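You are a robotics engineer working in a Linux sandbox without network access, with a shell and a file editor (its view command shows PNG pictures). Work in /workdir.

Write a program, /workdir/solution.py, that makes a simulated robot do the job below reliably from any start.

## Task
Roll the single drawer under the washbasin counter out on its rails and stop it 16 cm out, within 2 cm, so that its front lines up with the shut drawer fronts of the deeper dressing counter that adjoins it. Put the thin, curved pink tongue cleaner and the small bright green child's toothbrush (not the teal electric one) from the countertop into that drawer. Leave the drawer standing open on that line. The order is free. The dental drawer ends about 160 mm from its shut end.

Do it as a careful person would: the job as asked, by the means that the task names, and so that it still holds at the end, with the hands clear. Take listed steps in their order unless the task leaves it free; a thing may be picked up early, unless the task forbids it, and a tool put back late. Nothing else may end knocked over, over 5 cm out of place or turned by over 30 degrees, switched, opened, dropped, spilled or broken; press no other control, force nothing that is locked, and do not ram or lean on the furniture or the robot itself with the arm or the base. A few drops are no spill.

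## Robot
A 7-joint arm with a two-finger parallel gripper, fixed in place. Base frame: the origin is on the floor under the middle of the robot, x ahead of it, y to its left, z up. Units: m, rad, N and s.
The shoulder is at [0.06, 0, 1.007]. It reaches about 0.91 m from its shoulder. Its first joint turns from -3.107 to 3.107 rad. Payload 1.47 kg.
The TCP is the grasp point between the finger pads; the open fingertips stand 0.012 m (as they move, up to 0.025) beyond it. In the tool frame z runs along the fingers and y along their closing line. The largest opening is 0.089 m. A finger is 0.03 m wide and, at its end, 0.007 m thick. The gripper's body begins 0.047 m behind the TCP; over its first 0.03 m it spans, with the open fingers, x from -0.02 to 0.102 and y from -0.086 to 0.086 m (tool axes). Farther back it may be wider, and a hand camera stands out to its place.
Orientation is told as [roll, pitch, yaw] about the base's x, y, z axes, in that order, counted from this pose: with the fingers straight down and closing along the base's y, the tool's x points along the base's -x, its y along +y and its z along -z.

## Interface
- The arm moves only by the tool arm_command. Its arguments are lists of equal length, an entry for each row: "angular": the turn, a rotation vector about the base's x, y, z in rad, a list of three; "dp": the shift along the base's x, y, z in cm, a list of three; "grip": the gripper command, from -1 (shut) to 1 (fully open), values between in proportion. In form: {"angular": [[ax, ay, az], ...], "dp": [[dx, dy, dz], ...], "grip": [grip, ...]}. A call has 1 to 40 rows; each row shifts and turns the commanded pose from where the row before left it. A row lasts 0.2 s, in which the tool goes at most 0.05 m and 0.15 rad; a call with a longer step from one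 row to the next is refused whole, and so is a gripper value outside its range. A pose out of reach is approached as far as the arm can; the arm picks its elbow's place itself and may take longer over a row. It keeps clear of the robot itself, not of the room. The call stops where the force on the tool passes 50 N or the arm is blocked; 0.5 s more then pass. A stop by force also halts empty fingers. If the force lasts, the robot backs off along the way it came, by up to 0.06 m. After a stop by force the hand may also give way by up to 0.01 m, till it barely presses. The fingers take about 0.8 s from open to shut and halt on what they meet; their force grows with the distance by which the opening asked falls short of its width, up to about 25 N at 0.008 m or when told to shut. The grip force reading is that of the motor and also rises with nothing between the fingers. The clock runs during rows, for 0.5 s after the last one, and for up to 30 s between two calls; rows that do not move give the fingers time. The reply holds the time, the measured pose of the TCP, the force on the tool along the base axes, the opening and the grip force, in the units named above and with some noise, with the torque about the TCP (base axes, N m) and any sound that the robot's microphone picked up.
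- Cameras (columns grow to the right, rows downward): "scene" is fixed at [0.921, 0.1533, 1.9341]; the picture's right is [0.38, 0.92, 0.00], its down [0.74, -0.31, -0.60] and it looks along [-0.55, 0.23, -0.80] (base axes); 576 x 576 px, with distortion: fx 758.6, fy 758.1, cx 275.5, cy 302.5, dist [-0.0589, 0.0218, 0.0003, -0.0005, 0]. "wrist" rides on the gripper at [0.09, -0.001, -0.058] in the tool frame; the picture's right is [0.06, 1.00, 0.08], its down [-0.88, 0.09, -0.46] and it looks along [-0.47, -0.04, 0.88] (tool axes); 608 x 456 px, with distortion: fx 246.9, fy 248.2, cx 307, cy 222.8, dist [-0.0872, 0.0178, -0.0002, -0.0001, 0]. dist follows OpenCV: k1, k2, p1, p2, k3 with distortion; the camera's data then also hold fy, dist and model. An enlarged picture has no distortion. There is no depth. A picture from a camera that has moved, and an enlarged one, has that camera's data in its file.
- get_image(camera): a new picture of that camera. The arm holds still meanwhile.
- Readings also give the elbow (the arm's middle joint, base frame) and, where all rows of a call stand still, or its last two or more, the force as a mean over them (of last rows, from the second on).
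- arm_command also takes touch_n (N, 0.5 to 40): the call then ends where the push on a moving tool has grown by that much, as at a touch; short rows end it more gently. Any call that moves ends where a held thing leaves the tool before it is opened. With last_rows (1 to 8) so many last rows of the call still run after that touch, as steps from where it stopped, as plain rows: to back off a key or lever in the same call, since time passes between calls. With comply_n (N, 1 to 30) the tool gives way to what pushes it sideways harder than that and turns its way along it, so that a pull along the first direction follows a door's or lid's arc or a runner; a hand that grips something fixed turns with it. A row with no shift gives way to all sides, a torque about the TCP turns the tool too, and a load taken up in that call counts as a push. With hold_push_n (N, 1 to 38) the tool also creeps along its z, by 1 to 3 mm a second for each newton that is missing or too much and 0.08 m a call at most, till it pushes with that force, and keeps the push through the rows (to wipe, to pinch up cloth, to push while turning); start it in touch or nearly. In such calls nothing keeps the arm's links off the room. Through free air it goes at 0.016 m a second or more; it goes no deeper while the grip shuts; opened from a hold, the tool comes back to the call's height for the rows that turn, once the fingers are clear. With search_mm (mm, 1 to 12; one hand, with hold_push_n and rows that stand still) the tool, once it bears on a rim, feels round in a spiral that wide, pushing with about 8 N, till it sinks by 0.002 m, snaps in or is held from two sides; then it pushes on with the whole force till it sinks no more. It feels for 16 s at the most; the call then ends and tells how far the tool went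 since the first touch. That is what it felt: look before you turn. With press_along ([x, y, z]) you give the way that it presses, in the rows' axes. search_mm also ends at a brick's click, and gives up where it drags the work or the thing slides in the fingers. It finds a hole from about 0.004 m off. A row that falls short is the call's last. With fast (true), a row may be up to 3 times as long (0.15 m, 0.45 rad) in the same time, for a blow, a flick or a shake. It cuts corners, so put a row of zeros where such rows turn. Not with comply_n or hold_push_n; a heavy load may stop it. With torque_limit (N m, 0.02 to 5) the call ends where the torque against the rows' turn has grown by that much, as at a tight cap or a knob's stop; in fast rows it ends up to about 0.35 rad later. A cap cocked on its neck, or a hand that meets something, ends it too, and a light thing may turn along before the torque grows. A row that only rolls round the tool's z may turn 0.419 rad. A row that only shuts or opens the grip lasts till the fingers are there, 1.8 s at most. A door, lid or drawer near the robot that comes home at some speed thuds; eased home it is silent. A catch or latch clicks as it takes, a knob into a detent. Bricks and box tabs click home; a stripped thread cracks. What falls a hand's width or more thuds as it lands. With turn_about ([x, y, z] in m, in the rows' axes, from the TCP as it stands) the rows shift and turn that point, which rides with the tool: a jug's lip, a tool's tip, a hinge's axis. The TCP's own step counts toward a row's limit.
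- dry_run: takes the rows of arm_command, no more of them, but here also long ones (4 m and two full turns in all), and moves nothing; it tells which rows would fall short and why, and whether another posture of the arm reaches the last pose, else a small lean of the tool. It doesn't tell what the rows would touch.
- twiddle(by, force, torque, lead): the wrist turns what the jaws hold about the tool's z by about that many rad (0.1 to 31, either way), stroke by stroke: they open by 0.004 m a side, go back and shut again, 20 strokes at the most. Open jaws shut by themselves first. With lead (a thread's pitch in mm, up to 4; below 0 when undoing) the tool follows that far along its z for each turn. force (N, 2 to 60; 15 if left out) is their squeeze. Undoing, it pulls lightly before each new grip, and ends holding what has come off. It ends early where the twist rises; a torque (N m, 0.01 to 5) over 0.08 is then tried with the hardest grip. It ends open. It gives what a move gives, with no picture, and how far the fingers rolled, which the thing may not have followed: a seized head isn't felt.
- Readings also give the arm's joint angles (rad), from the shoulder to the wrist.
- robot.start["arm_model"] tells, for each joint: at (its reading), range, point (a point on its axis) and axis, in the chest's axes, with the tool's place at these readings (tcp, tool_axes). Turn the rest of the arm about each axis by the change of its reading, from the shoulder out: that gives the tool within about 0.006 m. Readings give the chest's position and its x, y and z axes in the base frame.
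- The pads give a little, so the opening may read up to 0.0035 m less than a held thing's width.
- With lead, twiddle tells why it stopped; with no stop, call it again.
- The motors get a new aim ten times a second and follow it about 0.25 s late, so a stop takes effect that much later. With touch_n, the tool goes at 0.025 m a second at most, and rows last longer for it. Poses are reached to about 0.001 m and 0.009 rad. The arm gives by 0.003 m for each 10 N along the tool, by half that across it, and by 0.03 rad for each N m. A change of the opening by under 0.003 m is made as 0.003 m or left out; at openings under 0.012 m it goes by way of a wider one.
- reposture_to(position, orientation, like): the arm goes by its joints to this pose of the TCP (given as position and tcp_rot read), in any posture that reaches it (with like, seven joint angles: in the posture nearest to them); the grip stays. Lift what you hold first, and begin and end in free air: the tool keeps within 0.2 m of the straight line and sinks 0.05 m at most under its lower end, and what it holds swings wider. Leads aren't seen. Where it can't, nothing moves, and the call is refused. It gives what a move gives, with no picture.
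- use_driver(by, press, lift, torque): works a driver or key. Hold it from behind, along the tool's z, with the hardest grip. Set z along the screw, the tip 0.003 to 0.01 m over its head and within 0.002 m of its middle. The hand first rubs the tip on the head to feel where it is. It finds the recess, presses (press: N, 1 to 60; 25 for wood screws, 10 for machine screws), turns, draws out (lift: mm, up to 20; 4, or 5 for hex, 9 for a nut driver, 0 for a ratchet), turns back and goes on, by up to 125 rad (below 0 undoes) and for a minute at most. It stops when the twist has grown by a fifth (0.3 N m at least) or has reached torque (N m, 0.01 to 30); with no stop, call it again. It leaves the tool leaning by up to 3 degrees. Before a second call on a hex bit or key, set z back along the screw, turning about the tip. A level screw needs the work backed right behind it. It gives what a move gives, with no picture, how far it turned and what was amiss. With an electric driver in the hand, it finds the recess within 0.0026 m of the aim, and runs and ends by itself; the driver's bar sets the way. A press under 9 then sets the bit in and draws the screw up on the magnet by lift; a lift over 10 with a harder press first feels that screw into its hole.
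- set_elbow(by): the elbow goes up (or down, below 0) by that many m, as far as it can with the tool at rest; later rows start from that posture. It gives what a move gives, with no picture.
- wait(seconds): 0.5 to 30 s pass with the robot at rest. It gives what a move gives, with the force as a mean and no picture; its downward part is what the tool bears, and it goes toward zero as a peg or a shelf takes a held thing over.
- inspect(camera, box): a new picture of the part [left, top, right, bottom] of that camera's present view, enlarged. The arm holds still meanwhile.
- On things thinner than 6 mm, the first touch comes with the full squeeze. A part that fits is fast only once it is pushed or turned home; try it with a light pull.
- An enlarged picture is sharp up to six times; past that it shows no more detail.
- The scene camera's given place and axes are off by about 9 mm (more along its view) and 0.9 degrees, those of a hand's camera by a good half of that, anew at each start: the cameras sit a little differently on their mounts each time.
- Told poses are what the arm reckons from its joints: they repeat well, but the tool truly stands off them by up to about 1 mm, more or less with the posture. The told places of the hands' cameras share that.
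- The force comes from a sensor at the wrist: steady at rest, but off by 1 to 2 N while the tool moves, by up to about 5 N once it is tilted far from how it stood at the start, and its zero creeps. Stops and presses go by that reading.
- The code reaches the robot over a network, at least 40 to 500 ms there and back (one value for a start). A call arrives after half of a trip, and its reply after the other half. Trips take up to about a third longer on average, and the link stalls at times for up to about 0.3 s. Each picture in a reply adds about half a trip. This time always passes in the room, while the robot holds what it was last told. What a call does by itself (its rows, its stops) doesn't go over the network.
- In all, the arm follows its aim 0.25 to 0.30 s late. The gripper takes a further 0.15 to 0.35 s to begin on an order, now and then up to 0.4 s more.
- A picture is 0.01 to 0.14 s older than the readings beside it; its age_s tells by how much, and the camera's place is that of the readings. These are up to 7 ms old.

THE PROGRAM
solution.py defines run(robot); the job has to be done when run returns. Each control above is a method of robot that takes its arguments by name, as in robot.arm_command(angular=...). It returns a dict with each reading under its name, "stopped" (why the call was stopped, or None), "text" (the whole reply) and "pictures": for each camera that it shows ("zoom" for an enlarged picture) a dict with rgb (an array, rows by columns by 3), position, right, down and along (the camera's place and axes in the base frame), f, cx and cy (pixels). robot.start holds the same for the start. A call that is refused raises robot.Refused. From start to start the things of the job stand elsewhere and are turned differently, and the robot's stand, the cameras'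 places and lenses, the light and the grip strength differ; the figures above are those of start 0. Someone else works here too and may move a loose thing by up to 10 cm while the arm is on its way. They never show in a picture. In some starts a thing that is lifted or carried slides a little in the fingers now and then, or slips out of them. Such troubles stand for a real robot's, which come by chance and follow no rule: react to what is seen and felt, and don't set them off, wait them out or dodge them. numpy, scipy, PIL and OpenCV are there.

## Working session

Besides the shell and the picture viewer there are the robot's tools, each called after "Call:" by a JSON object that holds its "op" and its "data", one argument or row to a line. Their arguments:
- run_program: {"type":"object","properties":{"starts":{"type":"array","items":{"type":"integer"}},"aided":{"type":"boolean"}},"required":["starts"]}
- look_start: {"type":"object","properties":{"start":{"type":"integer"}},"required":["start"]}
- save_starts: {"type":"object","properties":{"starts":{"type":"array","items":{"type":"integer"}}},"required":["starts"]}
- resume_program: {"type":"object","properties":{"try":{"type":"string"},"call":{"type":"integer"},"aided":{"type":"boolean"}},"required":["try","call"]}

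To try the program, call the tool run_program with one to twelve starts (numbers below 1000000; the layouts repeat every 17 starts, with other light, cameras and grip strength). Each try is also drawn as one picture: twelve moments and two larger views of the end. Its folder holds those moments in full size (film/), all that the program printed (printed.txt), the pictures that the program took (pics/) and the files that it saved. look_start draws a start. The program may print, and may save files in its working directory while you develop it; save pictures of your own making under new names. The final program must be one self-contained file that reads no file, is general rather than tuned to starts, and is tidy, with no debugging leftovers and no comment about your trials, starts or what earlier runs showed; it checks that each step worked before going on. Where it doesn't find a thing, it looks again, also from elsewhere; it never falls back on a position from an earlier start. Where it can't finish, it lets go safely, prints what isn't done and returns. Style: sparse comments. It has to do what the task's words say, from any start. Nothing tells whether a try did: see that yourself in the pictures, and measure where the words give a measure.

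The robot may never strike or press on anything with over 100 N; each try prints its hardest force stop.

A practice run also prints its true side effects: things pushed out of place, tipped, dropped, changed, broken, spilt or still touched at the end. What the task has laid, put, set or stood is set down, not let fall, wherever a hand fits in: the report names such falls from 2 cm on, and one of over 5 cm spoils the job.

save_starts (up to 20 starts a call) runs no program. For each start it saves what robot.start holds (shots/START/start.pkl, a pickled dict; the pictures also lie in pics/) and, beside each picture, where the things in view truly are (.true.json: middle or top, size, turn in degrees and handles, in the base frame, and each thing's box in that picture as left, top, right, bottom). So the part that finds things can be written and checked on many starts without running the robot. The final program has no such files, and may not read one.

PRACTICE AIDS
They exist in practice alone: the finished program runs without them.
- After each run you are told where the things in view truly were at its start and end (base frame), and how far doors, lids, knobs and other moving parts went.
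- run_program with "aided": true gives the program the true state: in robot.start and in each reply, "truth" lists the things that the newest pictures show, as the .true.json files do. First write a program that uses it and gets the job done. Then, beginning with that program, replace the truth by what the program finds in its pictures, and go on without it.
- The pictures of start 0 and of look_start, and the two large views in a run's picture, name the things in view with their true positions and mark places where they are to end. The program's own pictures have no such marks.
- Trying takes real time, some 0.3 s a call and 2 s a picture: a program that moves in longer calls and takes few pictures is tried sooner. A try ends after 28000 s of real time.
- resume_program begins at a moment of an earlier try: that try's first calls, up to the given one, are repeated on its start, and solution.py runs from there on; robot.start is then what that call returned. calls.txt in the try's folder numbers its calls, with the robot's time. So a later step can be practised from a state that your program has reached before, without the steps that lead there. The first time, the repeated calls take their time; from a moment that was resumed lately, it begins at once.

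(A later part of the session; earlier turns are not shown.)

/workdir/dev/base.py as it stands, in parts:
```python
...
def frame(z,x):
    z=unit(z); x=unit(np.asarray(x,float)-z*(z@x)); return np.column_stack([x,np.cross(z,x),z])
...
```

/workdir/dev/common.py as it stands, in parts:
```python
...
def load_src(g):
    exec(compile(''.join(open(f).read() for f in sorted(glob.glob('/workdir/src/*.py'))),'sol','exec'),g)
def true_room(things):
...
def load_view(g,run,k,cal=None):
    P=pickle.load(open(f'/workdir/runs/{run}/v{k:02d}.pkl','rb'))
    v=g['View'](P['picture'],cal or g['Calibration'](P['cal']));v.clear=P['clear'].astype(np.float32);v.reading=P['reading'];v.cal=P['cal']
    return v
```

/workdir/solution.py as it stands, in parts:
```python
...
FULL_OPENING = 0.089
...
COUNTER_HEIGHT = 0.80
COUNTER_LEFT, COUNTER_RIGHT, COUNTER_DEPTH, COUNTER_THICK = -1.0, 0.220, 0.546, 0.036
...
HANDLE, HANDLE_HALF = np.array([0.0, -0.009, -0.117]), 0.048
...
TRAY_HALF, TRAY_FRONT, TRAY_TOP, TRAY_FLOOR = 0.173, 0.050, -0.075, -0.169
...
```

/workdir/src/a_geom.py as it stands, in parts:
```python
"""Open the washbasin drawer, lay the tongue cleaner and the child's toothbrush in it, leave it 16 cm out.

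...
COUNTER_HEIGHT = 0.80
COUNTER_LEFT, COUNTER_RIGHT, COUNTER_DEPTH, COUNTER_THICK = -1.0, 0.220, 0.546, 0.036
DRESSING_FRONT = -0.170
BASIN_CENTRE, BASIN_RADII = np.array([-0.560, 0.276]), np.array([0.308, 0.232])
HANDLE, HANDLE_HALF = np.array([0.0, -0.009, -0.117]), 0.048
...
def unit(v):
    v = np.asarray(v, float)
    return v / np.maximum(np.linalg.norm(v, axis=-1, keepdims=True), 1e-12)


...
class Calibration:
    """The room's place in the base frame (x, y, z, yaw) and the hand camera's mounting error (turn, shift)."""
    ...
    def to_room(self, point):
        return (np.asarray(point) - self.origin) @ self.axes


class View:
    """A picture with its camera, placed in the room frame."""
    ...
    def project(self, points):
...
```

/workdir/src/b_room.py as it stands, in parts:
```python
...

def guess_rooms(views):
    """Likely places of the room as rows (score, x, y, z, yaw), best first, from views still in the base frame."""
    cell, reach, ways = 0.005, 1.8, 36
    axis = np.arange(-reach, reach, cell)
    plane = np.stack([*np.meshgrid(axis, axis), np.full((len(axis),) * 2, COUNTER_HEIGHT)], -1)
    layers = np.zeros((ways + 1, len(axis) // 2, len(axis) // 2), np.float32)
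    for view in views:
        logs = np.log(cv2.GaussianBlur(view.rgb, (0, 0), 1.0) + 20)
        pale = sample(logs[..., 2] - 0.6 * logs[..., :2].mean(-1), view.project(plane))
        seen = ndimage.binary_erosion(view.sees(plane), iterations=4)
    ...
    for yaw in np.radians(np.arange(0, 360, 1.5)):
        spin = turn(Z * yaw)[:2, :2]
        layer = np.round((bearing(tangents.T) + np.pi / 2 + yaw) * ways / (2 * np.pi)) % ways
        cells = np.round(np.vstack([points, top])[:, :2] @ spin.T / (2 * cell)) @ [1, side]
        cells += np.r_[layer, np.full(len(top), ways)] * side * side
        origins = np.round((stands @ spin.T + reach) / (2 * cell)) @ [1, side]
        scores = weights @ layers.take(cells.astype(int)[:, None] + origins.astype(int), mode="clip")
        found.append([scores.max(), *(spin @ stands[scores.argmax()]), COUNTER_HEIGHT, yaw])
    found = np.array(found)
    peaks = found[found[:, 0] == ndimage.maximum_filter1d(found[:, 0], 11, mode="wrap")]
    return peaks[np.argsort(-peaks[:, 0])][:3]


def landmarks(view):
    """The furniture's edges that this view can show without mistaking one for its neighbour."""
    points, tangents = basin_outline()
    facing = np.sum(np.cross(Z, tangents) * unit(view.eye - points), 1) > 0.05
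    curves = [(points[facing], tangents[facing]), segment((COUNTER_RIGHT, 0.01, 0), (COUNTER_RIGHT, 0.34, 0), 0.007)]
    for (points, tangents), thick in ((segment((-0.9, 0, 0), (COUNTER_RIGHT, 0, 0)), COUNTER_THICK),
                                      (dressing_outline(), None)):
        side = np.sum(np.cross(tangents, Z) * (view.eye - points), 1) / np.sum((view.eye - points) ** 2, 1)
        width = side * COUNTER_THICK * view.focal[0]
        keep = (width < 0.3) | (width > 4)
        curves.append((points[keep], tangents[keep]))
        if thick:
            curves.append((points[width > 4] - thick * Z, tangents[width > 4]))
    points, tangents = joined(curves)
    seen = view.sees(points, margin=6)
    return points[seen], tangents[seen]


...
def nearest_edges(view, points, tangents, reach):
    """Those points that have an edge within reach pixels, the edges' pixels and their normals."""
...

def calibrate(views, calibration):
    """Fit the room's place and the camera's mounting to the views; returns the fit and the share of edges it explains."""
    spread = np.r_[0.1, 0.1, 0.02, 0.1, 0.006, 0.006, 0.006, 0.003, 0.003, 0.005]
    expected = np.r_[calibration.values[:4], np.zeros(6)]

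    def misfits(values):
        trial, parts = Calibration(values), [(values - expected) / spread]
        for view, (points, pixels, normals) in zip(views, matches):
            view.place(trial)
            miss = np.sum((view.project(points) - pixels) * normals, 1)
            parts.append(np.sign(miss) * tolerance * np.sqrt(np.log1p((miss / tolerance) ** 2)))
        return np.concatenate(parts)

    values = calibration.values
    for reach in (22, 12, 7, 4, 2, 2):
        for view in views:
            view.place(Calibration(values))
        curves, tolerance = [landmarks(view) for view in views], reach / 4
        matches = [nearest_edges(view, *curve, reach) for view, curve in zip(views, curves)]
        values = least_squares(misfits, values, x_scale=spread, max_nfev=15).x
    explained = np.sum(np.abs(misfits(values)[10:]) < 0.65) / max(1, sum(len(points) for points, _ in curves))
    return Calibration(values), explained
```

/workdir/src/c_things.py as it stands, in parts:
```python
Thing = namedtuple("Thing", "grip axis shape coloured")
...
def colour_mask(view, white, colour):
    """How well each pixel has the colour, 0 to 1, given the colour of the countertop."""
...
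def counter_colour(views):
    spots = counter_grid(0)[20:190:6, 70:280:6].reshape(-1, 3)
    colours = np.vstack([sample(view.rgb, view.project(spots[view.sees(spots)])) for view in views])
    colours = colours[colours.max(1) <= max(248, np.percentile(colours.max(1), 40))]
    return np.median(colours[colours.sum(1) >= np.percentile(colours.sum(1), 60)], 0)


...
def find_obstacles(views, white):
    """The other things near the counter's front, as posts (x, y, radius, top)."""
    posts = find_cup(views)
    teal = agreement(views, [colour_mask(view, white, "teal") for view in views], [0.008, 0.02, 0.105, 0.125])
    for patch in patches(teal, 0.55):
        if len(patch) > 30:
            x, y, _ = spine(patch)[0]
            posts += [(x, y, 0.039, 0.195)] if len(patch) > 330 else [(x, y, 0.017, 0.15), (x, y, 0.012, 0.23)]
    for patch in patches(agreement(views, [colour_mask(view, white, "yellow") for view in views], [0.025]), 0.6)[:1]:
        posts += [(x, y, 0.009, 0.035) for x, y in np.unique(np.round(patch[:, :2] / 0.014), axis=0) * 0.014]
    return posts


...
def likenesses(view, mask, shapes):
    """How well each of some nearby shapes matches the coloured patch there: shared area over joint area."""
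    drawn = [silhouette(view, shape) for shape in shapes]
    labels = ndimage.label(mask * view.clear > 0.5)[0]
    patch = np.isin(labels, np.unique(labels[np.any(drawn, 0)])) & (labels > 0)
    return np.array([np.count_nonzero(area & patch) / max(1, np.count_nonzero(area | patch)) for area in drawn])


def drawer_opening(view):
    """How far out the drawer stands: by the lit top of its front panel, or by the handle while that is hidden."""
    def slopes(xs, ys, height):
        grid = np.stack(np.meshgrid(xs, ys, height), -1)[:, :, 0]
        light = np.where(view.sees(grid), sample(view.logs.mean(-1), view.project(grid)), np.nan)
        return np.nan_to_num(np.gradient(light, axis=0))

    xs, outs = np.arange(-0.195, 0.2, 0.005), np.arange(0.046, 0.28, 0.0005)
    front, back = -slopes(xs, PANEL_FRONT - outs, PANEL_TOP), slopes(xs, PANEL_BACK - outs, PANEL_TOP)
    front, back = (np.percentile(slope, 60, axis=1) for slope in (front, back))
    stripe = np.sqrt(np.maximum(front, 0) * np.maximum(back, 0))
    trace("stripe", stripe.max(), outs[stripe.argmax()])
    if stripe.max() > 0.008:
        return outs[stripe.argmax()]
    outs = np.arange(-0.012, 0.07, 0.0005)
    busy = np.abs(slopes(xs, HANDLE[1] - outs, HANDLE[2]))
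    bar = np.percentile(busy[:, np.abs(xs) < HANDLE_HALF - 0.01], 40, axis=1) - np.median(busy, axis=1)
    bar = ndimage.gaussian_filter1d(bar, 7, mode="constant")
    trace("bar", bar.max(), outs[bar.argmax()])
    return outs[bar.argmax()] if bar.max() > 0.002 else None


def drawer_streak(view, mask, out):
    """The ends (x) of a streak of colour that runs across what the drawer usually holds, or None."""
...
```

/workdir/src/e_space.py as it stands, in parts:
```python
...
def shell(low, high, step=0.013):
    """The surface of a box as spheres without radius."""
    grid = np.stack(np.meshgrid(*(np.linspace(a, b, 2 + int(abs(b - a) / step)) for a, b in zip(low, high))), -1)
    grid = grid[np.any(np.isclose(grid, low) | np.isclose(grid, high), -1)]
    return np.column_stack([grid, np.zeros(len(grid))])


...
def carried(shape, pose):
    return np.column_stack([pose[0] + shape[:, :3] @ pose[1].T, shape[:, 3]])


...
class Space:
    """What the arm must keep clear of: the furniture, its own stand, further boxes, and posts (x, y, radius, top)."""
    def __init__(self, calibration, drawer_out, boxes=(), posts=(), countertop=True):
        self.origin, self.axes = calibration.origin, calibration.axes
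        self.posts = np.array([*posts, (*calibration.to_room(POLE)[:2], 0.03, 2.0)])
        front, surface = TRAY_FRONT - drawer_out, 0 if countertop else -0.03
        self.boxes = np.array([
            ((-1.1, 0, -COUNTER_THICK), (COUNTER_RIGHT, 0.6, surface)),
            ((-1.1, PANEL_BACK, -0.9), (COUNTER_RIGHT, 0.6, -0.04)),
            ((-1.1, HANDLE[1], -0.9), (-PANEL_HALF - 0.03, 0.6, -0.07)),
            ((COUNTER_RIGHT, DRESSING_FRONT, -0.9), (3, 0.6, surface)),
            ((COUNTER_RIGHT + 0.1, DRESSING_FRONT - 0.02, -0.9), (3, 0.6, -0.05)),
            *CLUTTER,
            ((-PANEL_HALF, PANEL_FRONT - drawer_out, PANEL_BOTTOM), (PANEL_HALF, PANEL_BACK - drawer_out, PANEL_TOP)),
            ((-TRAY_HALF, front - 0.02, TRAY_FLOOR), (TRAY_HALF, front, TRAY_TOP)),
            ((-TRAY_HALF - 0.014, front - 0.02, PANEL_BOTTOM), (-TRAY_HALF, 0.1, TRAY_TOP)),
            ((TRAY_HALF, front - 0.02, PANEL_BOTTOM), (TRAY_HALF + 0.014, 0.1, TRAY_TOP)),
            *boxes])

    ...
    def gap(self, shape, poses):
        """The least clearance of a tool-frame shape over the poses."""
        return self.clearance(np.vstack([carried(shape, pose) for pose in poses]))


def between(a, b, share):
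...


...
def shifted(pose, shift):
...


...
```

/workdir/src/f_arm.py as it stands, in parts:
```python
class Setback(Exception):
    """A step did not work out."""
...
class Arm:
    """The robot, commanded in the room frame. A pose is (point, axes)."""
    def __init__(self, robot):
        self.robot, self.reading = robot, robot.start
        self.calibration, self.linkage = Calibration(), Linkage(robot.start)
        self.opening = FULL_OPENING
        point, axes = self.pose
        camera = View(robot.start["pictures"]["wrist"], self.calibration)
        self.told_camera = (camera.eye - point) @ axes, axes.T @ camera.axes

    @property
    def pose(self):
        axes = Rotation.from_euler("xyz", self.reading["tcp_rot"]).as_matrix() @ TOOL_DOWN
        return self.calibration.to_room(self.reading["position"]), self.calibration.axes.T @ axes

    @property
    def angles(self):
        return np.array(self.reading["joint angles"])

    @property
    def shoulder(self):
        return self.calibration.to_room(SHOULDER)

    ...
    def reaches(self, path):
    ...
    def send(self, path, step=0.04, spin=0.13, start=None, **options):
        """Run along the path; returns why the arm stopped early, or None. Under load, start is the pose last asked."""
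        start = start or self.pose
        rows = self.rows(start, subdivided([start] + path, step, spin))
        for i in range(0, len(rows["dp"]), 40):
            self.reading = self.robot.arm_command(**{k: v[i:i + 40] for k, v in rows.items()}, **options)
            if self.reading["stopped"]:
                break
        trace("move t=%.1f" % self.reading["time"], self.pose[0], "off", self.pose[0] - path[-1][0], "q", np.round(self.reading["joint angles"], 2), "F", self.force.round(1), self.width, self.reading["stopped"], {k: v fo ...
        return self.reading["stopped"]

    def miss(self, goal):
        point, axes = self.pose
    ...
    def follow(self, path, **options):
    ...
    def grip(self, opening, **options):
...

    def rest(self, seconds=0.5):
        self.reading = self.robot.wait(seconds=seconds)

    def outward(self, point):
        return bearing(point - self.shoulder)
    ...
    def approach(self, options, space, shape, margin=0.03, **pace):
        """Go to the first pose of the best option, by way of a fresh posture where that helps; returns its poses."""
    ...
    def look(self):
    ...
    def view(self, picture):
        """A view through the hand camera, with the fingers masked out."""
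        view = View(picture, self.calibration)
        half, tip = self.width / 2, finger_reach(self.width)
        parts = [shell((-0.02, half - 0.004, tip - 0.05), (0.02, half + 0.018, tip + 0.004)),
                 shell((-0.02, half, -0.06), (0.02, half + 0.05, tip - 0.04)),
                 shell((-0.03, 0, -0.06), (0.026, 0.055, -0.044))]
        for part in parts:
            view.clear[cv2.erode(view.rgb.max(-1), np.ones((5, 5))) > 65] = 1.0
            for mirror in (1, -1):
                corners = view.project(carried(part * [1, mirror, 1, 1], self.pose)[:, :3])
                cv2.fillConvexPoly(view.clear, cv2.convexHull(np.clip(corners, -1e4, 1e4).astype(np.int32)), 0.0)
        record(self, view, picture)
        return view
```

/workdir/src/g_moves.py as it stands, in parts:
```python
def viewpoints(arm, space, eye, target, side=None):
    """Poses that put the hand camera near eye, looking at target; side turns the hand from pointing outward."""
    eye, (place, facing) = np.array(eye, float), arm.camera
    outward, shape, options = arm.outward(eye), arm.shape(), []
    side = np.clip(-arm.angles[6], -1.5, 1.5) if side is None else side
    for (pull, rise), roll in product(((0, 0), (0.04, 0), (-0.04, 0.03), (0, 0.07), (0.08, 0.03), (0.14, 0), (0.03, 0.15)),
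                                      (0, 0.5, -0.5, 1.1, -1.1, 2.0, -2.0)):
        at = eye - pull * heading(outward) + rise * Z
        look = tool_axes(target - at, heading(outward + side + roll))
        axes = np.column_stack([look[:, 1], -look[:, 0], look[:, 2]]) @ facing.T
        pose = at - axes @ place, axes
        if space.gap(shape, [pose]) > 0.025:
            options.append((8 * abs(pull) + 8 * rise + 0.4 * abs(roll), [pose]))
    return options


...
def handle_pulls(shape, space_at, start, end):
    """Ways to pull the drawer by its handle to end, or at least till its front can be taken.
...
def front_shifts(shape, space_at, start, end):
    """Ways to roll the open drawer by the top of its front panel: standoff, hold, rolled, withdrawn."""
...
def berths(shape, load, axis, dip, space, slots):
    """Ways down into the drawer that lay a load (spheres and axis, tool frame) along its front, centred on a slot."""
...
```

```bash
cd /workdir && python - <<'E'
s=open('src/f_arm.py').read()
a=s.index('        parts = [shell((-0.02, half - 0.004')
s=s[:a]+'''
        def cover(low, high):
            for mirror in (1, -1):
                corners = view.project(carried(shell(low, high) * [1, mirror, 1, 1], self.pose)[:, :3])
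                cv2.fillConvexPoly(view.clear, cv2.convexHull(np.clip(corners, -1e4, 1e4).astype(np.int32)), 0.0)

        cover((-0.02, half - 0.004, tip - 0.05), (0.02, half + 0.018, tip + 0.004))
        cover((-0.02, half, -0.06), (0.02, half + 0.05, tip - 0.04))
        view.clear[cv2.erode(view.rgb.max(-1), np.ones((5, 5))) > 75] = 1.0
        cover((-0.03, 0, -0.06), (0.026, 0.055, -0.044))
        record(self, view, picture)
        return view
'''
s=s.replace('''    def rest(self, seconds=0.5):
        self.reading = self.robot.wait(seconds=seconds)

''','''    def holds(self):
        return self.opening == 0 and self.width > 0.0015

    def touch(self, path):
        """Creep along the path till the hand meets something; tells whether it did."""
        return bool(self.send(path, step=0.0015, touch_n=2.5))

''')
a=s.index('        trace("move t=');b=s.index('        return self.reading["stopped"]')
s=s[:a]+'''        trace("move t=%.0f" % self.reading["time"], self.pose[0].round(3), "off %.1f" % (1e3 * self.miss(path[-1])), "q", self.angles.round(2), "F", (np.asarray(self.reading["ft_force"]) @ self.calibration.axes).round(), self.width, self.reading["stopped"] or "", self.reading.get("sound", ""))
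'''+s[b:]
s=s.replace('''    @property
    def force(self):
        return np.asarray(self.reading["ft_force"]) @ self.calibration.axes

''','')
open('src/f_arm.py','w').write(s)
s=open('src/c_things.py').read()
s=s.replace("stripe.max() > 0.008","stripe.max() > 0.02").replace("(x, y, 0.017, 0.15)","(x, y, 0.018, 0.15)")
open('src/c_things.py','w').write(s)
E
cat > src/h_job.py <<'E'


Kind = namedtuple("Kind", "name colour find dip")
KINDS = [Kind("child's toothbrush", "green", find_toothbrush, np.radians(5)),
         Kind("tongue cleaner", "pink", find_cleaner, 0.0)]

# Camera places as (eye, target, turn of the hand).
TOUR = [((0.12, 0.12, 0.42), (0, 0.2, 0), -1.2), ((-0.06, 0.2, 0.43), (-0.06, 0.22, 0), 0.0),
        ((-0.25, 0.12, 0.42), (-0.08, 0.2, 0), 1.4)]
SECOND_TOUR = [((0.2, 0.0, 0.36), (0.05, 0.2, 0), -0.8), ((0.05, 0.26, 0.38), (0, 0.25, 0), 0.0),
               ((-0.1, 0.0, 0.36), (-0.05, 0.18, 0), 0.5), ((-0.32, 0.22, 0.37), (-0.15, 0.22, 0), 1.0)]
FRONT_VIEW = (-0.03, -0.15, 0.32), (0, 0.08, 0)
DRAWER_VIEW = (0, -0.07, 0.26), (0, -0.02, -0.1)


class Job:
    def __init__(self, robot):
        self.arm = Arm(robot)
        self.out, self.out_measured = 0.0, False
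        self.views, self.white, self.posts = [], None, None
        self.things, self.stowed = {}, {}

    def space(self, out=None, without=None, countertop=True):
        """The room as last seen; before the counter has been looked over, all of it counts as taken."""
        boxes = [((left, -0.13, TRAY_FLOOR), (right, 0.0, TRAY_FLOOR + 0.03)) for left, right in self.stowed.values()]
        if self.posts is None:
            boxes.append(((-0.3, 0.02, 0), (0.3, 0.6, 0.225)))
        posts = [(x, y, radius, z + radius) for kind, thing in self.things.items() if kind is not without
                 for x, y, z, radius in thing.shape[::3]]
        return Space(self.arm.calibration, self.out if out is None else out, boxes, posts + (self.posts or []), countertop)

    def view_from(self, *place):
        arm = self.arm
        if arm.opening < FULL_OPENING and self.space().gap(arm.shape(FULL_OPENING), [arm.pose]) > 0.015:
            arm.grip(FULL_OPENING)
        arm.approach(viewpoints(arm, self.space(), *place), self.space(), arm.shape())
        if arm.opening < FULL_OPENING:
            arm.grip(FULL_OPENING)
        return arm.look()

    def tour(self, places):
        views = []
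        for place in places[::-1] if self.arm.angles[6] < 0 else places:
            try:
                views.append(self.view_from(*place))
            except Setback as setback:
                self.recover(setback)
        if len(views) < 2:
            raise Setback("the counter cannot be looked over")
        return views

    def locate_room(self):
        arm, in_base = self.arm, Calibration()
        pictures = arm.robot.start["pictures"]
        views = [View(pictures["scene"], in_base), arm.view(pictures["wrist"])]
        arm.follow([shifted(arm.pose, max(COUNTER_HEIGHT + 0.31 - arm.pose[0][2], 0) * Z)])
        arm.calibration = Calibration(guess_room(views))
        for places in (TOUR, SECOND_TOUR):
            self.views += self.tour(places) + [self.view_from(*FRONT_VIEW)]
            for view in self.views:
                view.place(in_base)
            arm.calibration, explained = calibrate(self.views, Calibration(guess_room(self.views)))
            compare(self, "room", explained)
            if explained > 0.65:
                self.white = counter_colour(self.views)
                return self.take_stock(self.views)
        raise Setback("the washbasin counter was not recognised")

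    def take_stock(self, views):
        self.posts = find_obstacles(views, self.white)
        self.things = {kind: thing for kind in KINDS if (thing := kind.find(views, self.white))}
        compare(self, "things")

    def inspect_drawer(self):
        """Measure how far out the drawer stands and see what lies in it."""
        for place in (DRAWER_VIEW, FRONT_VIEW):
            view = self.view_from(*place)
            if len(self.views) < 9:
                self.views.append(view)
                self.arm.calibration, _ = calibrate(self.views, self.arm.calibration, (4, 2, 2))
            out = drawer_opening(view)
            compare(self, "drawer", out)
            if out is not None:
                self.out, self.out_measured = out * (out > 0.011), True
                break
        streaks = {kind: drawer_streak(view, colour_mask(view, self.white, kind.colour), self.out) for kind in KINDS}
        self.stowed = {kind: ends for kind, ends in streaks.items()
                       if ends is not None and self.out > 0.1 and kind not in self.things}
        trace("streaks", list(streaks.values()))

    def roll_drawer(self, goal):
        for attempt in range(5):
            if abs(self.out - goal) < 0.0045:
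                return
            self.out_measured = False
            try:
                if self.out < 0.112:
                    self.pull_handle(goal, 0.004 + 0.002 * attempt)
                else:
                    self.shift_front(goal)
            except Setback as setback:
                self.recover(setback)
            self.inspect_drawer()

    def pull_handle(self, goal, bearing_down):
        """Pull the drawer out; bearing down keeps the handle from sliding off the pads while the catch holds."""
        arm = self.arm
        arm.grip(0.022)
        pulls = handle_pulls(arm.shape(), self.space, self.out, goal + 0.002)
        _, hold, loose, rolled, withdrawn, _ = arm.approach(pulls, self.space(), arm.shape(), 0.02)
        arm.follow([hold], step=0.004, touch_n=6)
        arm.grip(0)
        if not 0.003 < arm.width < 0.014:
            raise Setback("the fingers missed the drawer's handle")
        low = shifted(hold, -bearing_down * Z)
        catch = [between(low, loose, 0.1), shifted(low, 0.7 * (loose[0] - hold[0])), loose]
        stopped = arm.send(catch, step=0.005, start=hold)
        if not stopped and arm.holds():
            stopped = arm.send([rolled], step=0.01, start=loose)
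        if arm.holds():
            self.out += hold[0][1] - arm.pose[0][1]
        if stopped or not arm.holds():
            raise Setback(f"the pull on the drawer ended early ({stopped or 'the handle slipped'})")
        arm.grip(0.022)
        arm.follow([withdrawn], step=0.01)

    def shift_front(self, goal):
        arm = self.arm
        arm.grip(0.036)
        shifts = front_shifts(arm.shape(), self.space, self.out, goal)
        _, hold, rolled, withdrawn = arm.approach(shifts, self.space(), arm.shape(), 0.02)
        arm.follow([hold], step=0.005, touch_n=6)
        arm.grip(0)
        if not 0.011 < arm.width < 0.028:
            raise Setback("the fingers missed the drawer's front")
        stopped = arm.send([rolled], step=0.005, start=hold)
        self.out += hold[0][1] - arm.pose[0][1]
        if stopped:
            raise Setback(f"the drawer did not roll ({stopped})")
        arm.grip(0.036)
        arm.follow([withdrawn], step=0.015)

    def pick(self, kind):
        """Take the thing and lift it a little; returns it in the tool frame, and the pose in which it was taken."""
        arm, thing = self.arm, self.things[kind]
        standing = thing.axis[2] > 0.5
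        arm.grip(0.04 if standing else 0.026)
        around = self.space(without=kind, countertop=standing)
        grasps = (side_grasps if standing else top_grasps)(arm.shape(), around, thing)
        standoff, hold, _ = arm.approach(grasps, self.space(), arm.shape(), 0.025)
        shift = self.aim(kind, thing, hold)
        standoff, hold = shifted(standoff, shift), shifted(hold, shift)
        if standing:
            arm.follow([standoff, hold], step=0.005, touch_n=6)
        else:
            arm.follow([standoff, shifted(hold, 0.012 * Z)], step=0.005, touch_n=6)
            if not arm.touch([shifted(hold, -0.012 * Z)]):
                raise Setback("the fingertips did not feel the countertop")
            arm.send([shifted(arm.pose, 0.0012 * Z)])
        snap(arm)
        arm.grip(0)
        point, axes = taken = arm.pose
        del self.things[kind]
        if not arm.holds() or arm.width > 0.022:
            raise Setback(f"the fingers missed the {kind.name}")
        arm.follow([shifted(taken, LIFT * Z)], step=0.008)
        into_tool = (shift - point) @ axes, axes.T
        return Thing((thing.grip + shift - point) @ axes, thing.axis @ axes, carried(thing.shape, into_tool),
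                     thing.coloured), taken

    def aim(self, kind, thing, hold):
        """Check from close by that the thing has stayed in place; returns the shift that centres it between the fingers."""
        view = self.arm.look()
        across = unit(hold[1][:, 1] * [1, 1, 0])
        trials = np.array(list(product(np.arange(-0.012, 0.0121, 0.001), np.arange(-0.024, 0.0241, 0.006))))
        shapes = [thing.shape[:thing.coloured] + np.r_[aside * across + ahead * np.cross(Z, across), 0]
                  for aside, ahead in trials]
        fits = likenesses(view, colour_mask(view, self.white, kind.colour), shapes)
        aside, ahead = trials[np.argmax(fits - 3 * np.abs(trials[:, 1]))]
        trace("aim", fits.max(), aside, ahead)
        if fits.max() < 0.4 or abs(aside) > 0.0085 or abs(ahead) > 0.015:
            raise Setback(f"the {kind.name} is no longer where it was seen")
        return aside * across

    def lay(self, kind, load):
        arm, space = self.arm, self.space()
        snap(arm)
        release = max(arm.width + 0.01, 0.015)
        taken = sum(np.mean(ends) for ends in self.stowed.values())
        slots = -np.sign(taken) * np.array([0.09, 0.07, 0.05]) if self.stowed else (0.075, -0.075, 0.04, -0.04)
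        ways = berths(arm.shape(release), load.shape, load.axis, kind.dip, space, slots)
        way = arm.approach(ways, space, np.vstack([arm.shape(), load.shape]), 0.015, step=0.02, spin=0.08)
        if not arm.holds():
            raise Setback(f"the {kind.name} slipped out of the fingers")
        snap(arm)
        arm.follow(way[1:-2], step=0.005, touch_n=5)
        if not arm.touch(way[-2:] + [shifted(way[-1], -0.015 * Z)]):
            raise Setback(f"the {kind.name} did not reach the drawer's bottom")
        snap(arm)
        arm.grip(release)
        snap(arm)
        arm.follow([pose for pose in way[::-1] if pose[0][2] > arm.pose[0][2]], step=0.015)

    def put_back(self, load, taken):
        arm = self.arm
        try:
            arm.approach([(0, [shifted(taken, LIFT * Z), taken])], self.space(), np.vstack([arm.shape(), load.shape]), 0.015)
            arm.touch([shifted(taken, -0.01 * Z)])
        except Setback:
            arm.touch([shifted(arm.pose, -0.25 * Z)])

    def transfer(self, kind):
        load, taken = self.pick(kind)
        for _ in range(3):
            try:
                return self.lay(kind, load)
            except Setback as setback:
                if not self.arm.holds():
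                    raise
                print(f"Trying again: {setback}.")
                self.withdraw()
        self.put_back(load, taken)
        raise Setback(f"the {kind.name} had to be put back")

    def stow(self, kind):
        for _ in range(6):
            for places in (TOUR, SECOND_TOUR):
                self.take_stock(self.tour(places))
                if kind in self.things:
                    break
            else:
                return
            try:
                self.transfer(kind)
            except Setback as setback:
                self.recover(setback)
            if kind not in self.things:
                self.inspect_drawer()
                if kind in self.stowed:
                    return

    def withdraw(self):
        """Leave a tight place by the short straight move that gains the most room."""
        arm, space = self.arm, self.space()
        pose, shape = arm.pose, arm.shape()
        back = -pose[1][:, 2]
        if space.gap(shape, [pose]) > 0.02:
            return
        ways = [[shifted(pose, length * unit(way)) for length in (0.005, 0.015, 0.03, 0.045)]
                for way in (back, Z, Z + back, Z - 0.15 * Y, back * [1, 1, 0.3], back - Y)]
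        for way in sorted(ways, key=lambda way: -sum(min(space.gap(shape, [pose]), 0.015) for pose in way)):
            if arm.reaches(way[-1:]):
                arm.send(way[-1:], step=0.005, touch_n=12)
                return

    def recover(self, setback):
        print(f"Setback: {setback}.")
        trace("SETBACK", setback)
        snap(self.arm)
        if self.arm.opening == 0:
            self.arm.grip(max(self.arm.width + 0.012, 0.016))
        self.withdraw()

    def work(self):
        self.locate_room()
        self.inspect_drawer()
        for kind in KINDS:
            self.roll_drawer(LOADING_OUT)
            if self.out > FINAL_OUT:
                self.stow(kind)
        self.roll_drawer(FINAL_OUT)

    def undone(self):
        lacks = [f"the {kind.name} is not seen in the drawer" for kind in KINDS if kind not in self.stowed]
        if not self.out_measured or abs(self.out - FINAL_OUT) > 0.015:
            lacks.append("the drawer is not seen to stand 16 cm out")
        return lacks


def run(robot):
    job = Job(robot)
    try:
        job.work()
    except (Setback, robot.Refused) as setback:
        job.recover(setback)
    lacks = job.undone()
    print(f"Not done: {'; '.join(lacks)}." if lacks else f"Done: both things lie in the drawer, {job.out * 100:.1f} cm out.")
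E
python - <<'E'
s=open('/workdir/src/b_room.py').read()
s=s.replace('''def guess_rooms(views):
    """Likely places of the room as rows (score, x, y, z, yaw), best first, from views still in the base frame."""''','''def guess_room(views):
    """Roughly where the room is (x, y, z, yaw), by the countertop's outline in views placed in the base frame."""''')
a=s.index('    found = np.array(found)');b=s.index('def landmarks')
s=s[:a]+'    return max(found)[1:]\n\n\n'+s[b:]
s=s.replace("def calibrate(views, calibration):","def calibrate(views, calibration, reaches=(22, 12, 7, 4, 2, 2)):").replace("for reach in (22, 12, 7, 4, 2, 2):","for reach in reaches:")
open('/workdir/src/b_room.py','w').write(s)
s=open('/workdir/src/g_moves.py').read()
s=s.replace("arm.outward(eye), arm.shape(), []","arm.outward(eye), arm.shape(FULL_OPENING), []")
open('/workdir/src/g_moves.py','w').write(s)
s=open('/workdir/src/e_space.py').read()
s=s.replace('''        self.posts = np.array([*posts, (*calibration.to_room(POLE)[:2], 0.03, 2.0)])
''','''        rim = (BASIN_CENTRE[0] + BASIN_RADII[0] - 0.215, BASIN_CENTRE[1], 0.215, 0.01)
        self.posts = np.array([*posts, rim, (*calibration.to_room(POLE)[:2], 0.03, 2.0)])
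''')
open('/workdir/src/e_space.py','w').write(s)
E
cat > dev/debug_part.py <<'E'


import pickle as _pickle
np.set_printoptions(precision=4, suppress=True, linewidth=250, legacy="1.25")
_count = [0]
_truth = {}
def trace(*a):
    print(*[round(float(x), 4) if isinstance(x, (float, np.floating)) else x for x in a], file=open("trace.txt", "a"))
def keep(reply):
    _truth.update({t['name']: t for t in reply.get('truth', [])})
    return reply
def snap(arm):
    arm.look()
def record(arm, view, picture):
    _count[0] += 1
    trace("picture", _count[0])
    _pickle.dump(dict(picture=picture, clear=view.clear > .5, cal=arm.calibration.values.copy(), truth=dict(_truth), reading={k: v for k, v in arm.reading.items() if k != "pictures"}), open("v%02d.pkl" % _count[0], "wb"))
def compare(job, what, value=None):
    c = job.arm.calibration
    if what == "things":
        trace("things", [(k.name[:5], t.grip.round(3), t.axis.round(2)) for k, t in job.things.items()], np.round([p for p in job.posts if p[3] > .04], 3).tolist(), len(job.posts))
        if _truth: trace("  true", [(k[:5], c.to_room(_truth[k]['centre']).round(3)) for k in ('child toothbrush', 'tongue cleaner', 'rinsing cup', 'electric toothbrush') if k in _truth])
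    else:
        d = _truth.get('dental drawer')
        trace(what, value, "cal", (c.values * 1e3).round(1), *(("true", d['now'], "handle err mm", ((c.to_room(d['handles'][0]) - HANDLE + d['now'] * Y) * 1e3).round(1)) if d else ()))
E
cat > dev/fitdims.py <<'E'
from common import *
load_src(globals())
# per run: hold the room at its true place, fit mount + furniture measures
names='right dressing bx by ra rb bz thick'.split()
def setdims(d):
    global COUNTER_RIGHT,DRESSING_FRONT,BASIN_CENTRE,BASIN_RADII
    COUNTER_RIGHT,DRESSING_FRONT,BASIN_CENTRE,BASIN_RADII=d[0],d[1],np.array(d[2:4]),np.array(d[4:6])
d0=np.r_[COUNTER_RIGHT,DRESSING_FRONT,BASIN_CENTRE,BASIN_RADII,0,COUNTER_THICK,0,0,0]
data=[]
for run in sys.argv[1:]:
    i=int(run.split('start')[1]);V=[]
    for k in range(2,8):
        try: v=load_view(globals(),run,k,Calibration())
        except: break
        if v.size[0]!=v.size[1] and v.eye[2]>1: V.append(v)
    T={}
    for f in sorted(glob.glob(f'runs/{run}/v0[1-6].pkl')):
        P=pickle.load(open(f,'rb'));T.update(P.get('truth') or {t['name']:t for t in P['reading'].get('truth',[])})
    tr=true_room(list(T.values()))
    c,ex=calibrate(V,Calibration(tr));data.append((V,[nearest_edges(v,*landmarks(v),3) for v in V],c.values,tr))
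def moved(p,d):
    q=p.copy();b=(p[:,0]<-.2)&(p[:,1]>.02);e=(p[b,:2]-d0[2:4])/d0[4:6]
    q[b,:2]=e*(1+d[10]*(2*e[:,:1]*e[:,1:])**2)*d[4:6]+d[2:4];q[b,2]=d[6]
    q[np.isclose(p[:,0],d0[0])&(p[:,1]>0),0]=d[0];q[np.isclose(p[:,0],d0[0])&(p[:,1]<0),0]=d[0]+d[8];q[np.isclose(p[:,1],d0[1]),1]=d[1];q[np.isclose(p[:,2],-d0[7]),2]=-d[7];q[p[:,1]<-.005,2]=d[9]
    return q
def res(x):
    d=x[:11];out=[(d-d0)/.02]
    for k,(V,M,c0,tr) in enumerate(data):
        val=x[11+10*k:21+10*k];c=Calibration(val);out+=[(val[:4]-tr)/[.0005,.0005,.0005,.002],val[4:]/[.008,.008,.008,.004,.004,.007]]
        for v,(p,px,n) in zip(V,M):
            v.place(c);m=np.sum((v.project(moved(p,d))-px)*n,1);out.append(np.sign(m)*.5*np.sqrt(np.log1p((m/.5)**2)))
    return np.concatenate(out)
x0=np.concatenate([d0]+[d[2] for d in data]);r=least_squares(res,x0,x_scale=.003,max_nfev=12)
print('dims',d0,r.x[:11],sep='\n');print('cost',(res(x0)**2).sum(),2*r.cost,len(r.fun))
for k,d in enumerate(data): print(((r.x[11+10*k:21+10*k]-np.r_[d[3],np.zeros(6)])*1e3).round(1))
E
python dev/fitdims.py 010_start0 010_start5 010_start12 010_start16
```

```text
dims
[ 0.22  -0.17  -0.56   0.276  0.308  0.232  0.     0.036  0.     0.     0.   ]
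[ 0.2144 -0.1736 -0.5517  0.2749  0.2987  0.2289  0.0012  0.0357  0.0005 -0.0011  0.0023]
cost 555.211858630432 226.5485165274391 2435
[ 0.1  0.   0.4  1.4  7.2 -4.1 -0.1 -0.5  5.4  3.5]
[-0.4  0.2  0.5 -1.8 -1.4 -7.4 -1.5  5.3 -1.9 -9.1]
[ -0.2   1.    0.1   0.6 -12.8   0.4  -6.4   5.9   0.4   6.7]
[ -0.7  -0.4  -0.5  -0.7   8.6   3.8   7.    3.9  -2.1 -11.8]
```

```bash
cd /workdir && sed -i 's/-1.0, 0.220, 0.546, 0.036/-1.0, 0.2145, 0.546, 0.036/; s/^DRESSING_FRONT = -0.170/DRESSING_FRONT = -0.1733/; s/np.array(\[-0.560, 0.276\]), np.array(\[0.308, 0.232\])/np.array([-0.553, 0.2752]), np.array([0.2995, 0.2295])/' src/a_geom.py && sed -i 's/0.006, 0.006, 0.006, 0.003, 0.003, 0.005/0.008, 0.008, 0.008, 0.005, 0.005, 0.009/' src/b_room.py && cat > dev/build.sh <<'E'
cd /workdir && cat src/*.py dev/debug_part.py > solution.py && python -m py_compile solution.py && wc -l solution.py
E
bash dev/build.sh
```

```text
1319 solution.py
```

Call:
{"op": "run_program", "data": {
  "starts": [0,5,13],
  "aided": true
}}

```text
start 0: the program ran to its end; ended at 228 s after 122 calls; force stops 0; side effects: none; picture: runs/011_start0/film.png
truly, at the start (base frame, m): dental drawer middle [0.383, 0.651, 0.659], slid to 0.0 (shut 0.0, open 0.374); tongue cleaner middle [0.199, 0.633, 0.804], turned -148.0 degrees; child toothbrush middle [0.3, 0.644, 0.881], turned 64.0 degrees; toothbrush head middle [0.24, 0.772, 0.983], turned -1.0 degrees; basin cold tap middle [-0.088, 0.86, 0.846], turned to 0.0 degrees (shut 0.0, open 120.0); electric toothbrush middle [0.24, 0.772, 0.871], turned -1.0 degrees; drain lift rod middle [-0.171, 0.871, 0.874], slid to -0.0 (shut 0.0, open 0.022); green hand soap pump middle [0.092, 0.907, 0.988], slid to -0.0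 (shut 0.0, open 0.013)
truly, at the end (base frame, m): dental drawer middle [0.38, 0.489, 0.659], slid to 0.1618 (shut 0.0, open 0.374); tongue cleaner middle [0.473, 0.463, 0.634], turned 124.0 degrees; child toothbrush middle [0.302, 0.417, 0.648], turned 95.0 degrees; sponge middle [0.497, 0.567, 0.814]; toothbrush middle [0.323, 0.441, 0.638], turned -3.0 degrees; toothbrush middle [0.357, 0.441, 0.638], turned 1.0 degrees; toothpaste tube middle [0.403, 0.44, 0.645], turned 1.0 degrees; toothbrush middle [0.291, 0.442, 0.638], turned -3.0 degrees; toothbrush middle [0.257, 0.443, 0.638], turned -3.0 degrees; toothbrush middle [0.223, 0.443, 0.638], turned -3.0 degrees; whitening paste tube middle [0.462, 0.437, 0.645], turned 0.0 degrees; rinsing cup middle [0.32, 0.733, 0.844], turned -43.0 degrees; toothbrush head middle [0.24, 0.772, 0.983], turned -1.0 degrees; denture cream tube middle [0.523, 0.417, 0.643], turned 0.0 degrees; electric toothbrush middle [0.24, 0.772, 0.871], turned -1.0 degrees
truly, parts that move: dental drawer slides from 0 (shut) to 374 (open) mm: 0 at the start, 0 to 176.4 on the way, 161.8 at the end; basin cold tap turns from 0 (shut) to 120 (open) degrees: 0 at the start, 0 to 0 on the way, 0 at the end; drain lift rod slides from 0 (shut) to 22 (open) mm: -0 at the start, -0 to -0 on the way, -0 at the end; green hand soap pump slides from 0 (shut) to 13 (open) mm: -0 at the start, -0 to -0 on the way, -0 at the end; teal toothbrush button slides from 0 (shut) to 2 (open) mm: -0 at the start, -0 to -0 on the way, -0 at the end; narrow cupboard door turns from 0 (shut) to 105 (open) degrees: 0 at the start, 0 to 0 on the way, 0 at the end; outlet reset button slides from 0 (shut) to 2 (open) mm: -0 at the start, -0 to -0 on the way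, -0 at the end; fourth floss lid turns from 0 (shut) to 120 (open) degrees: -0 at the start, -0 to -0 on the way, -0 at the end
Not done: the tongue cleaner is not seen in the drawer.

start 5: the program ran to its end; ended at 235 s after 128 calls; force stops 0; side effects: none; picture: runs/011_start5/film.png
truly, at the start (base frame, m): dental drawer middle [0.032, -0.654, 0.665], slid to 0.0 (shut 0.0, open 0.374); tongue cleaner middle [0.214, -0.623, 0.811], turned 36.0 degrees; child toothbrush middle [0.072, -0.801, 0.887], turned -86.0 degrees; toothbrush head middle [0.183, -0.765, 0.989], turned -177.0 degrees; teal toothbrush button middle [0.182, -0.751, 0.92], slid to -0.0 (shut 0.0, open 0.002); rinsing cup middle [0.099, -0.709, 0.852], turned 160.0 degrees; electric toothbrush middle [0.183, -0.765, 0.877], turned -177.0 degrees; sponge middle [-0.087, -0.579, 0.821]; mouthwash cap middle [-0.094, -0.829, 0.982], turned -177.0 degrees; green hand soap pump middle [0.34, -0.889, 0.995], slid to -0.0 (shut 0.0, open 0.013); mouthwash bottle middle [-0.094, -0.829, 0.897], turned -177.0 degrees
truly, at the end (base frame, m): dental drawer middle [0.023, -0.493, 0.665], slid to 0.161 (shut 0.0, open 0.374); tongue cleaner middle [-0.072, -0.402, 0.667], turned 102.0 degrees; child toothbrush middle [0.098, -0.425, 0.654], turned 87.0 degrees; sponge middle [-0.087, -0.579, 0.821]; toothpaste tube middle [-0.003, -0.446, 0.65], turned -175.0 degrees; toothbrush middle [0.043, -0.444, 0.644], turned -175.0 degrees; toothbrush middle [0.077, -0.442, 0.644], turned -179.0 degrees; rinsing cup middle [0.099, -0.709, 0.852], turned 160.0 degrees; toothbrush middle [0.109, -0.44, 0.644], turned -179.0 degrees; toothbrush middle [0.143, -0.438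, 0.644], turned -179.0 degrees; whitening paste tube middle [-0.062, -0.452, 0.65], turned -176.0 degrees; toothbrush middle [0.177, -0.437, 0.644], turned -179.0 degrees; denture cream tube middle [-0.124, -0.431, 0.65], turned -177.0 degrees; teal toothbrush button middle [0.182, -0.751, 0.92], slid to -0.0 (shut 0.0, open 0.002); toothbrush head middle [0.183, -0.765, 0.989], turned -177.0 degrees; electric toothbrush middle [0.183, -0.765, 0.877], turned -177.0 degrees
truly, parts that move: dental drawer slides from 0 (shut) to 374 (open) mm: 0 at the start, 0 to 174.2 on the way, 161 at the end; teal toothbrush button slides from 0 (shut) to 2 (open) mm: -0 at the start, -0 to -0 on the way, -0 at the end; green hand soap pump slides from 0 (shut) to 13 (open) mm: -0 at the start, -0 to -0 on the way, -0 at the end; facial steamer switch turns from -11 (shut) to 11 (open) degrees: -11 at the start, -11 to -11 on the way, -11 at the end; narrow cupboard door turns from 0 (shut) to 105 (open) degrees: 0 at the start, 0 to 0 on the way, 0 at the end; cotton drawer slides from 0 (shut) to 425 (open) mm: 0 at the start, 0 to 0 on the way, 0 at the end; outlet reset button slides from 0 (shut) to 2 (open) mm: -0 at the start, -0 to -0 on the way, -0 at the end; fourth floss lid turns from 0 (shut) to 120 (open) degrees: -0 at the start, -0 to -0 on the way, -0 at the end
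Done: both things lie in the drawer, 16.1 cm out.

start 13: the program ran to its end; ended at 297 s after 187 calls; force stops 0; side effects: none; picture: runs/011_start13/film.png
truly, at the start (base frame, m): dental drawer middle [0.555, 0.514, 0.662], slid to 0.0 (shut 0.0, open 0.374); tongue cleaner middle [0.403, 0.619, 0.807], turned 172.0 degrees; child toothbrush middle [0.655, 0.342, 0.884], turned 37.0 degrees
truly, at the end (base frame, m): dental drawer middle [0.449, 0.393, 0.662], slid to 0.1606 (shut 0.0, open 0.374); tongue cleaner middle [0.441, 0.282, 0.652], turned 62.0 degrees; child toothbrush middle [0.655, 0.342, 0.884], turned 37.0 degrees; sponge middle [0.588, 0.377, 0.817]; rinsing cup middle [0.528, 0.563, 0.845], turned -100.0 degrees; toothbrush middle [0.375, 0.394, 0.641], turned -43.0 degrees; toothbrush middle [0.401, 0.371, 0.641], turned -39.0 degrees; toothpaste tube middle [0.435, 0.342, 0.646], turned -39.0 degrees; toothbrush middle [0.351, 0.415, 0.641], turned -43.0 degrees; toothbrush middle [0.325, 0.437, 0.641], turned -43.0 degrees; toothbrush middle [0.3, 0.459, 0.641], turned -43.0 degrees; whitening paste tube middle [0.478, 0.3, 0.646], turned -40.0 degrees; denture cream tube middle [0.512, 0.246, 0.646], turned -40.0 degrees; teal toothbrush button middle [0.514, 0.689, 0.917], slid to -0.0 (shut 0.0, open 0.002); toothbrush head middle [0.523, 0.699, 0.986], turned -41.0 degrees; electric toothbrush middle [0.523, 0.699, 0.874], turned -41.0 degrees
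truly, parts that move: dental drawer slides from 0 (shut) to 374 (open) mm: 0 at the start, 0 to 174.6 on the way, 160.6 at the end; teal toothbrush button slides from 0 (shut) to 2 (open) mm: -0 at the start, -0 to -0 on the way, -0 at the end; green hand soap pump slides from 0 (shut) to 13 (open) mm: -0 at the start, -0 to -0 on the way, -0 at the end; narrow cupboard door turns from 0 (shut) to 105 (open) degrees: 0 at the start, 0 to 0 on the way, 0 at the end; facial steamer switch turns from -11 (shut) to 11 (open) degrees: -11 at the start, -11 to -11 on the way, -11 at the end; pop-up stopper slides from 0 (shut) to 8 (open) mm: 0 at the start, 0 to 0 on the way, 0 at the end; cotton drawer slides from 0 (shut) to 425 (open) mm: 0 at the start, 0 to 0 on the way, 0 at the end; sixth floss lid turns from 0 (shut) to 120 (open) degrees: -0 at the start, -0 to -0 on the way, -0 at the end
Setback: the child's toothbrush is no longer where it was seen.
Setback: the child's toothbrush is no longer where it was seen.
Setback: the child's toothbrush is no longer where it was seen.
Setback: the child's toothbrush is no longer where it was seen.
Setback: the child's toothbrush is no longer where it was seen.
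Setback: the child's toothbrush is no longer where it was seen.
Not done: the child's toothbrush is not seen in the drawer.
```

```bash
cd /workdir && for r in 0 5 13; do echo == $r; grep -v "^move\|^dry [0-9]* every\|^approach\|^cup\|^  true\|^things" runs/011_start$r/trace.txt | awk '/^picture/{p=$2;next}{print p": "$0}' | cut -c1-200 | head -24; done
```

```text
== 0
5: room 0.9856 cal [380.8 452.5 797.6 -11.2   6.9  -3.   -6.9  -1.2   4.9   4.3] true 0.0 handle err mm [-1.7 -0.6  0.4]
6: stripe 0.0067 0.191
6: bar 0.0041 0.001
6: drawer 0.001 cal [379.2 452.2 797.6 -18.3   5.8  -4.4   0.4  -0.4   4.4   4.2] true 0.0 handle err mm [-0.  -0.2  0.4]
6: streaks [None, None]
7: stripe 0.0749 0.177
7: drawer 0.177 cal [378.9 452.2 797.6 -19.6   5.7  -4.7   1.6  -0.2   4.3   4.2] true 0.1763 handle err mm [0.7 0.1 0.4]
7: streaks [None, None]
11: aim 0.7449 -0.001 -0.0
17: stripe 0.0809 0.1765
17: drawer 0.1765 cal [378.5 452.7 798.3 -18.2   5.1  -3.2   0.3  -1.5   4.2   4.5] true 0.1763 handle err mm [ 0.9 -0.4 -0.3]
17: streaks [array([-0.161, -0.061]), None]
21: aim 0.7602 0.0 -0.0
27: stripe 0.0794 0.1765
27: drawer 0.1765 cal [378.6 452.8 798.4 -17.6   4.8  -3.   -0.3  -1.8   4.    4.4] true 0.1762 handle err mm [ 0.7 -0.6 -0.4]
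27: streaks [array([-0.161, -0.061]), array([0.041, 0.107])]
28: stripe 0.052 0.162
28: drawer 0.162 cal [378.6 452.9 798.1 -18.    5.7  -3.6  -0.   -1.4   4.3   4.6] true 0.1618 handle err mm [ 0.5 -0.1 -0.1]
28: streaks [array([-0.161, -0.061]), None]
== 5
5: room 0.9654 cal [  20.4 -455.4  805.9 3194.5   -0.4   -7.3   -3.5    5.2   -1.3  -10.9] true 0.0 handle err mm [-1.   0.6 -1.9]
6: stripe 0.0068 0.0635
6: bar 0.0206 0.0025
6: drawer 0.0025 cal [  20.5 -456.3  803.9 3197.3    0.6   -4.8   -5.8    3.7   -1.    -8.1] true 0.0 handle err mm [-1.  -0.3  0.1]
6: streaks [None, None]
7: stripe 0.0739 0.1255
7: drawer 0.1255 cal [  20.8 -456.3  804.2 3195.5   -0.2   -5.    -3.9    3.8   -1.5   -8.4] true 0.1249 handle err mm [-0.4 -0.5 -0.2]
7: streaks [None, array([-0.063,  0.005])]
8: stripe 0.0833 0.174
8: drawer 0.174 cal [  20.9 -456.3  804.1 3195.2   -0.4   -4.8   -3.6    3.7   -1.6   -8.3] true 0.1742 handle err mm [-1.  -0.3 -0.1]
8: streaks [None, array([-0.071,  0.017])]
12: aim 0.7846 -0.002 -0.012
18: stripe 0.0834 0.174
18: drawer 0.174 cal [  21.  -456.2  804.2 3194.9   -0.3   -4.8   -3.4    3.7   -1.6   -8.3] true 0.1742 handle err mm [-0.8 -0.2 -0.2]
18: streaks [array([-0.161, -0.063]), None]
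22: aim 0.7673 -0.001 -0.0
28: stripe 0.0826 0.1745
28: drawer 0.1745 cal [  20.9 -456.2  804.2 3194.9   -0.4   -4.9   -3.5    3.8   -1.6   -8.4] true 0.1742 handle err mm [-0.8 -0.2 -0.2]
28: streaks [array([-0.163, -0.063]), array([0.027, 0.167])]
29: stripe 0.0678 0.161
29: drawer 0.161 cal [  20.9 -456.2  804.2 3194.9   -0.4   -4.9   -3.5    3.8   -1.6   -8.4] true 0.161 handle err mm [-0.1 -0.5 -0.2]
29: streaks [array([-0.161, -0.063]), array([0.027, 0.167])]
== 13
1: elbow 0.0359 [ 1.05 -0.48 -0.83  1.91 -0.35  1.58 -2.86] time: 3.1
1: position: [0.4497, -0.0188, 1.1095]
1: tcp_rot: [-0.002, 0.002, 0.002]
1: ft_force: [0.0, -0.1, -0.2]
1: ft_torque: [0.03, 0.01, 0.01]
1: grip_width: 0.0888
1: gripper_force: 0.1
1: joint angles: [1.051, -0.4
5: room 0.975 cal [ 424.6  363.1  802.6 5566.     3.5   -3.6    1.7    2.7    0.    -6.5] true 0.0 handle err mm [-1.6  0.8 -1.6]
6: stripe 0.0067 0.1255
6: bar 0.014 0.0015
6: drawer 0.0015 cal [ 424.7  363.6  802.2 5566.2    3.2   -3.8    1.7    2.7   -0.2   -5.5] true 0.0 handle err mm [-1.4  0.4 -1.2]
6: streaks [None, None]
6: reposture [ 0.784  -0.1205  0.0002  1.6273 -0.001   1.635   0.0008]
7: stripe 0.0653 0.125
7: drawer 0.125 cal [ 423.4  364.6  802.3 5563.     5.6   -2.8    5.4    2.3    1.7   -4.7] true 0.1249 handle err mm [ 0.7  0.6 -1.3]
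7: streaks [None, None]
8: stripe 0.0728 0.1745
8: drawer 0.1745 cal [ 423.8  364.8  802.3 5563.1    4.2   -1.5    5.6    1.6    0.7   -4.6] true 0.1746 handle err mm [ 1.5  0.3 -1.3]
8: streaks [None, None]
12: aim 0.8594 0.001 -0.018
12: SETBACK the child's toothbrush is no longer where it was seen
17: aim 0.8626 0.001 -0.018
17: SETBACK the child's toothbrush is no longer where it was seen
```

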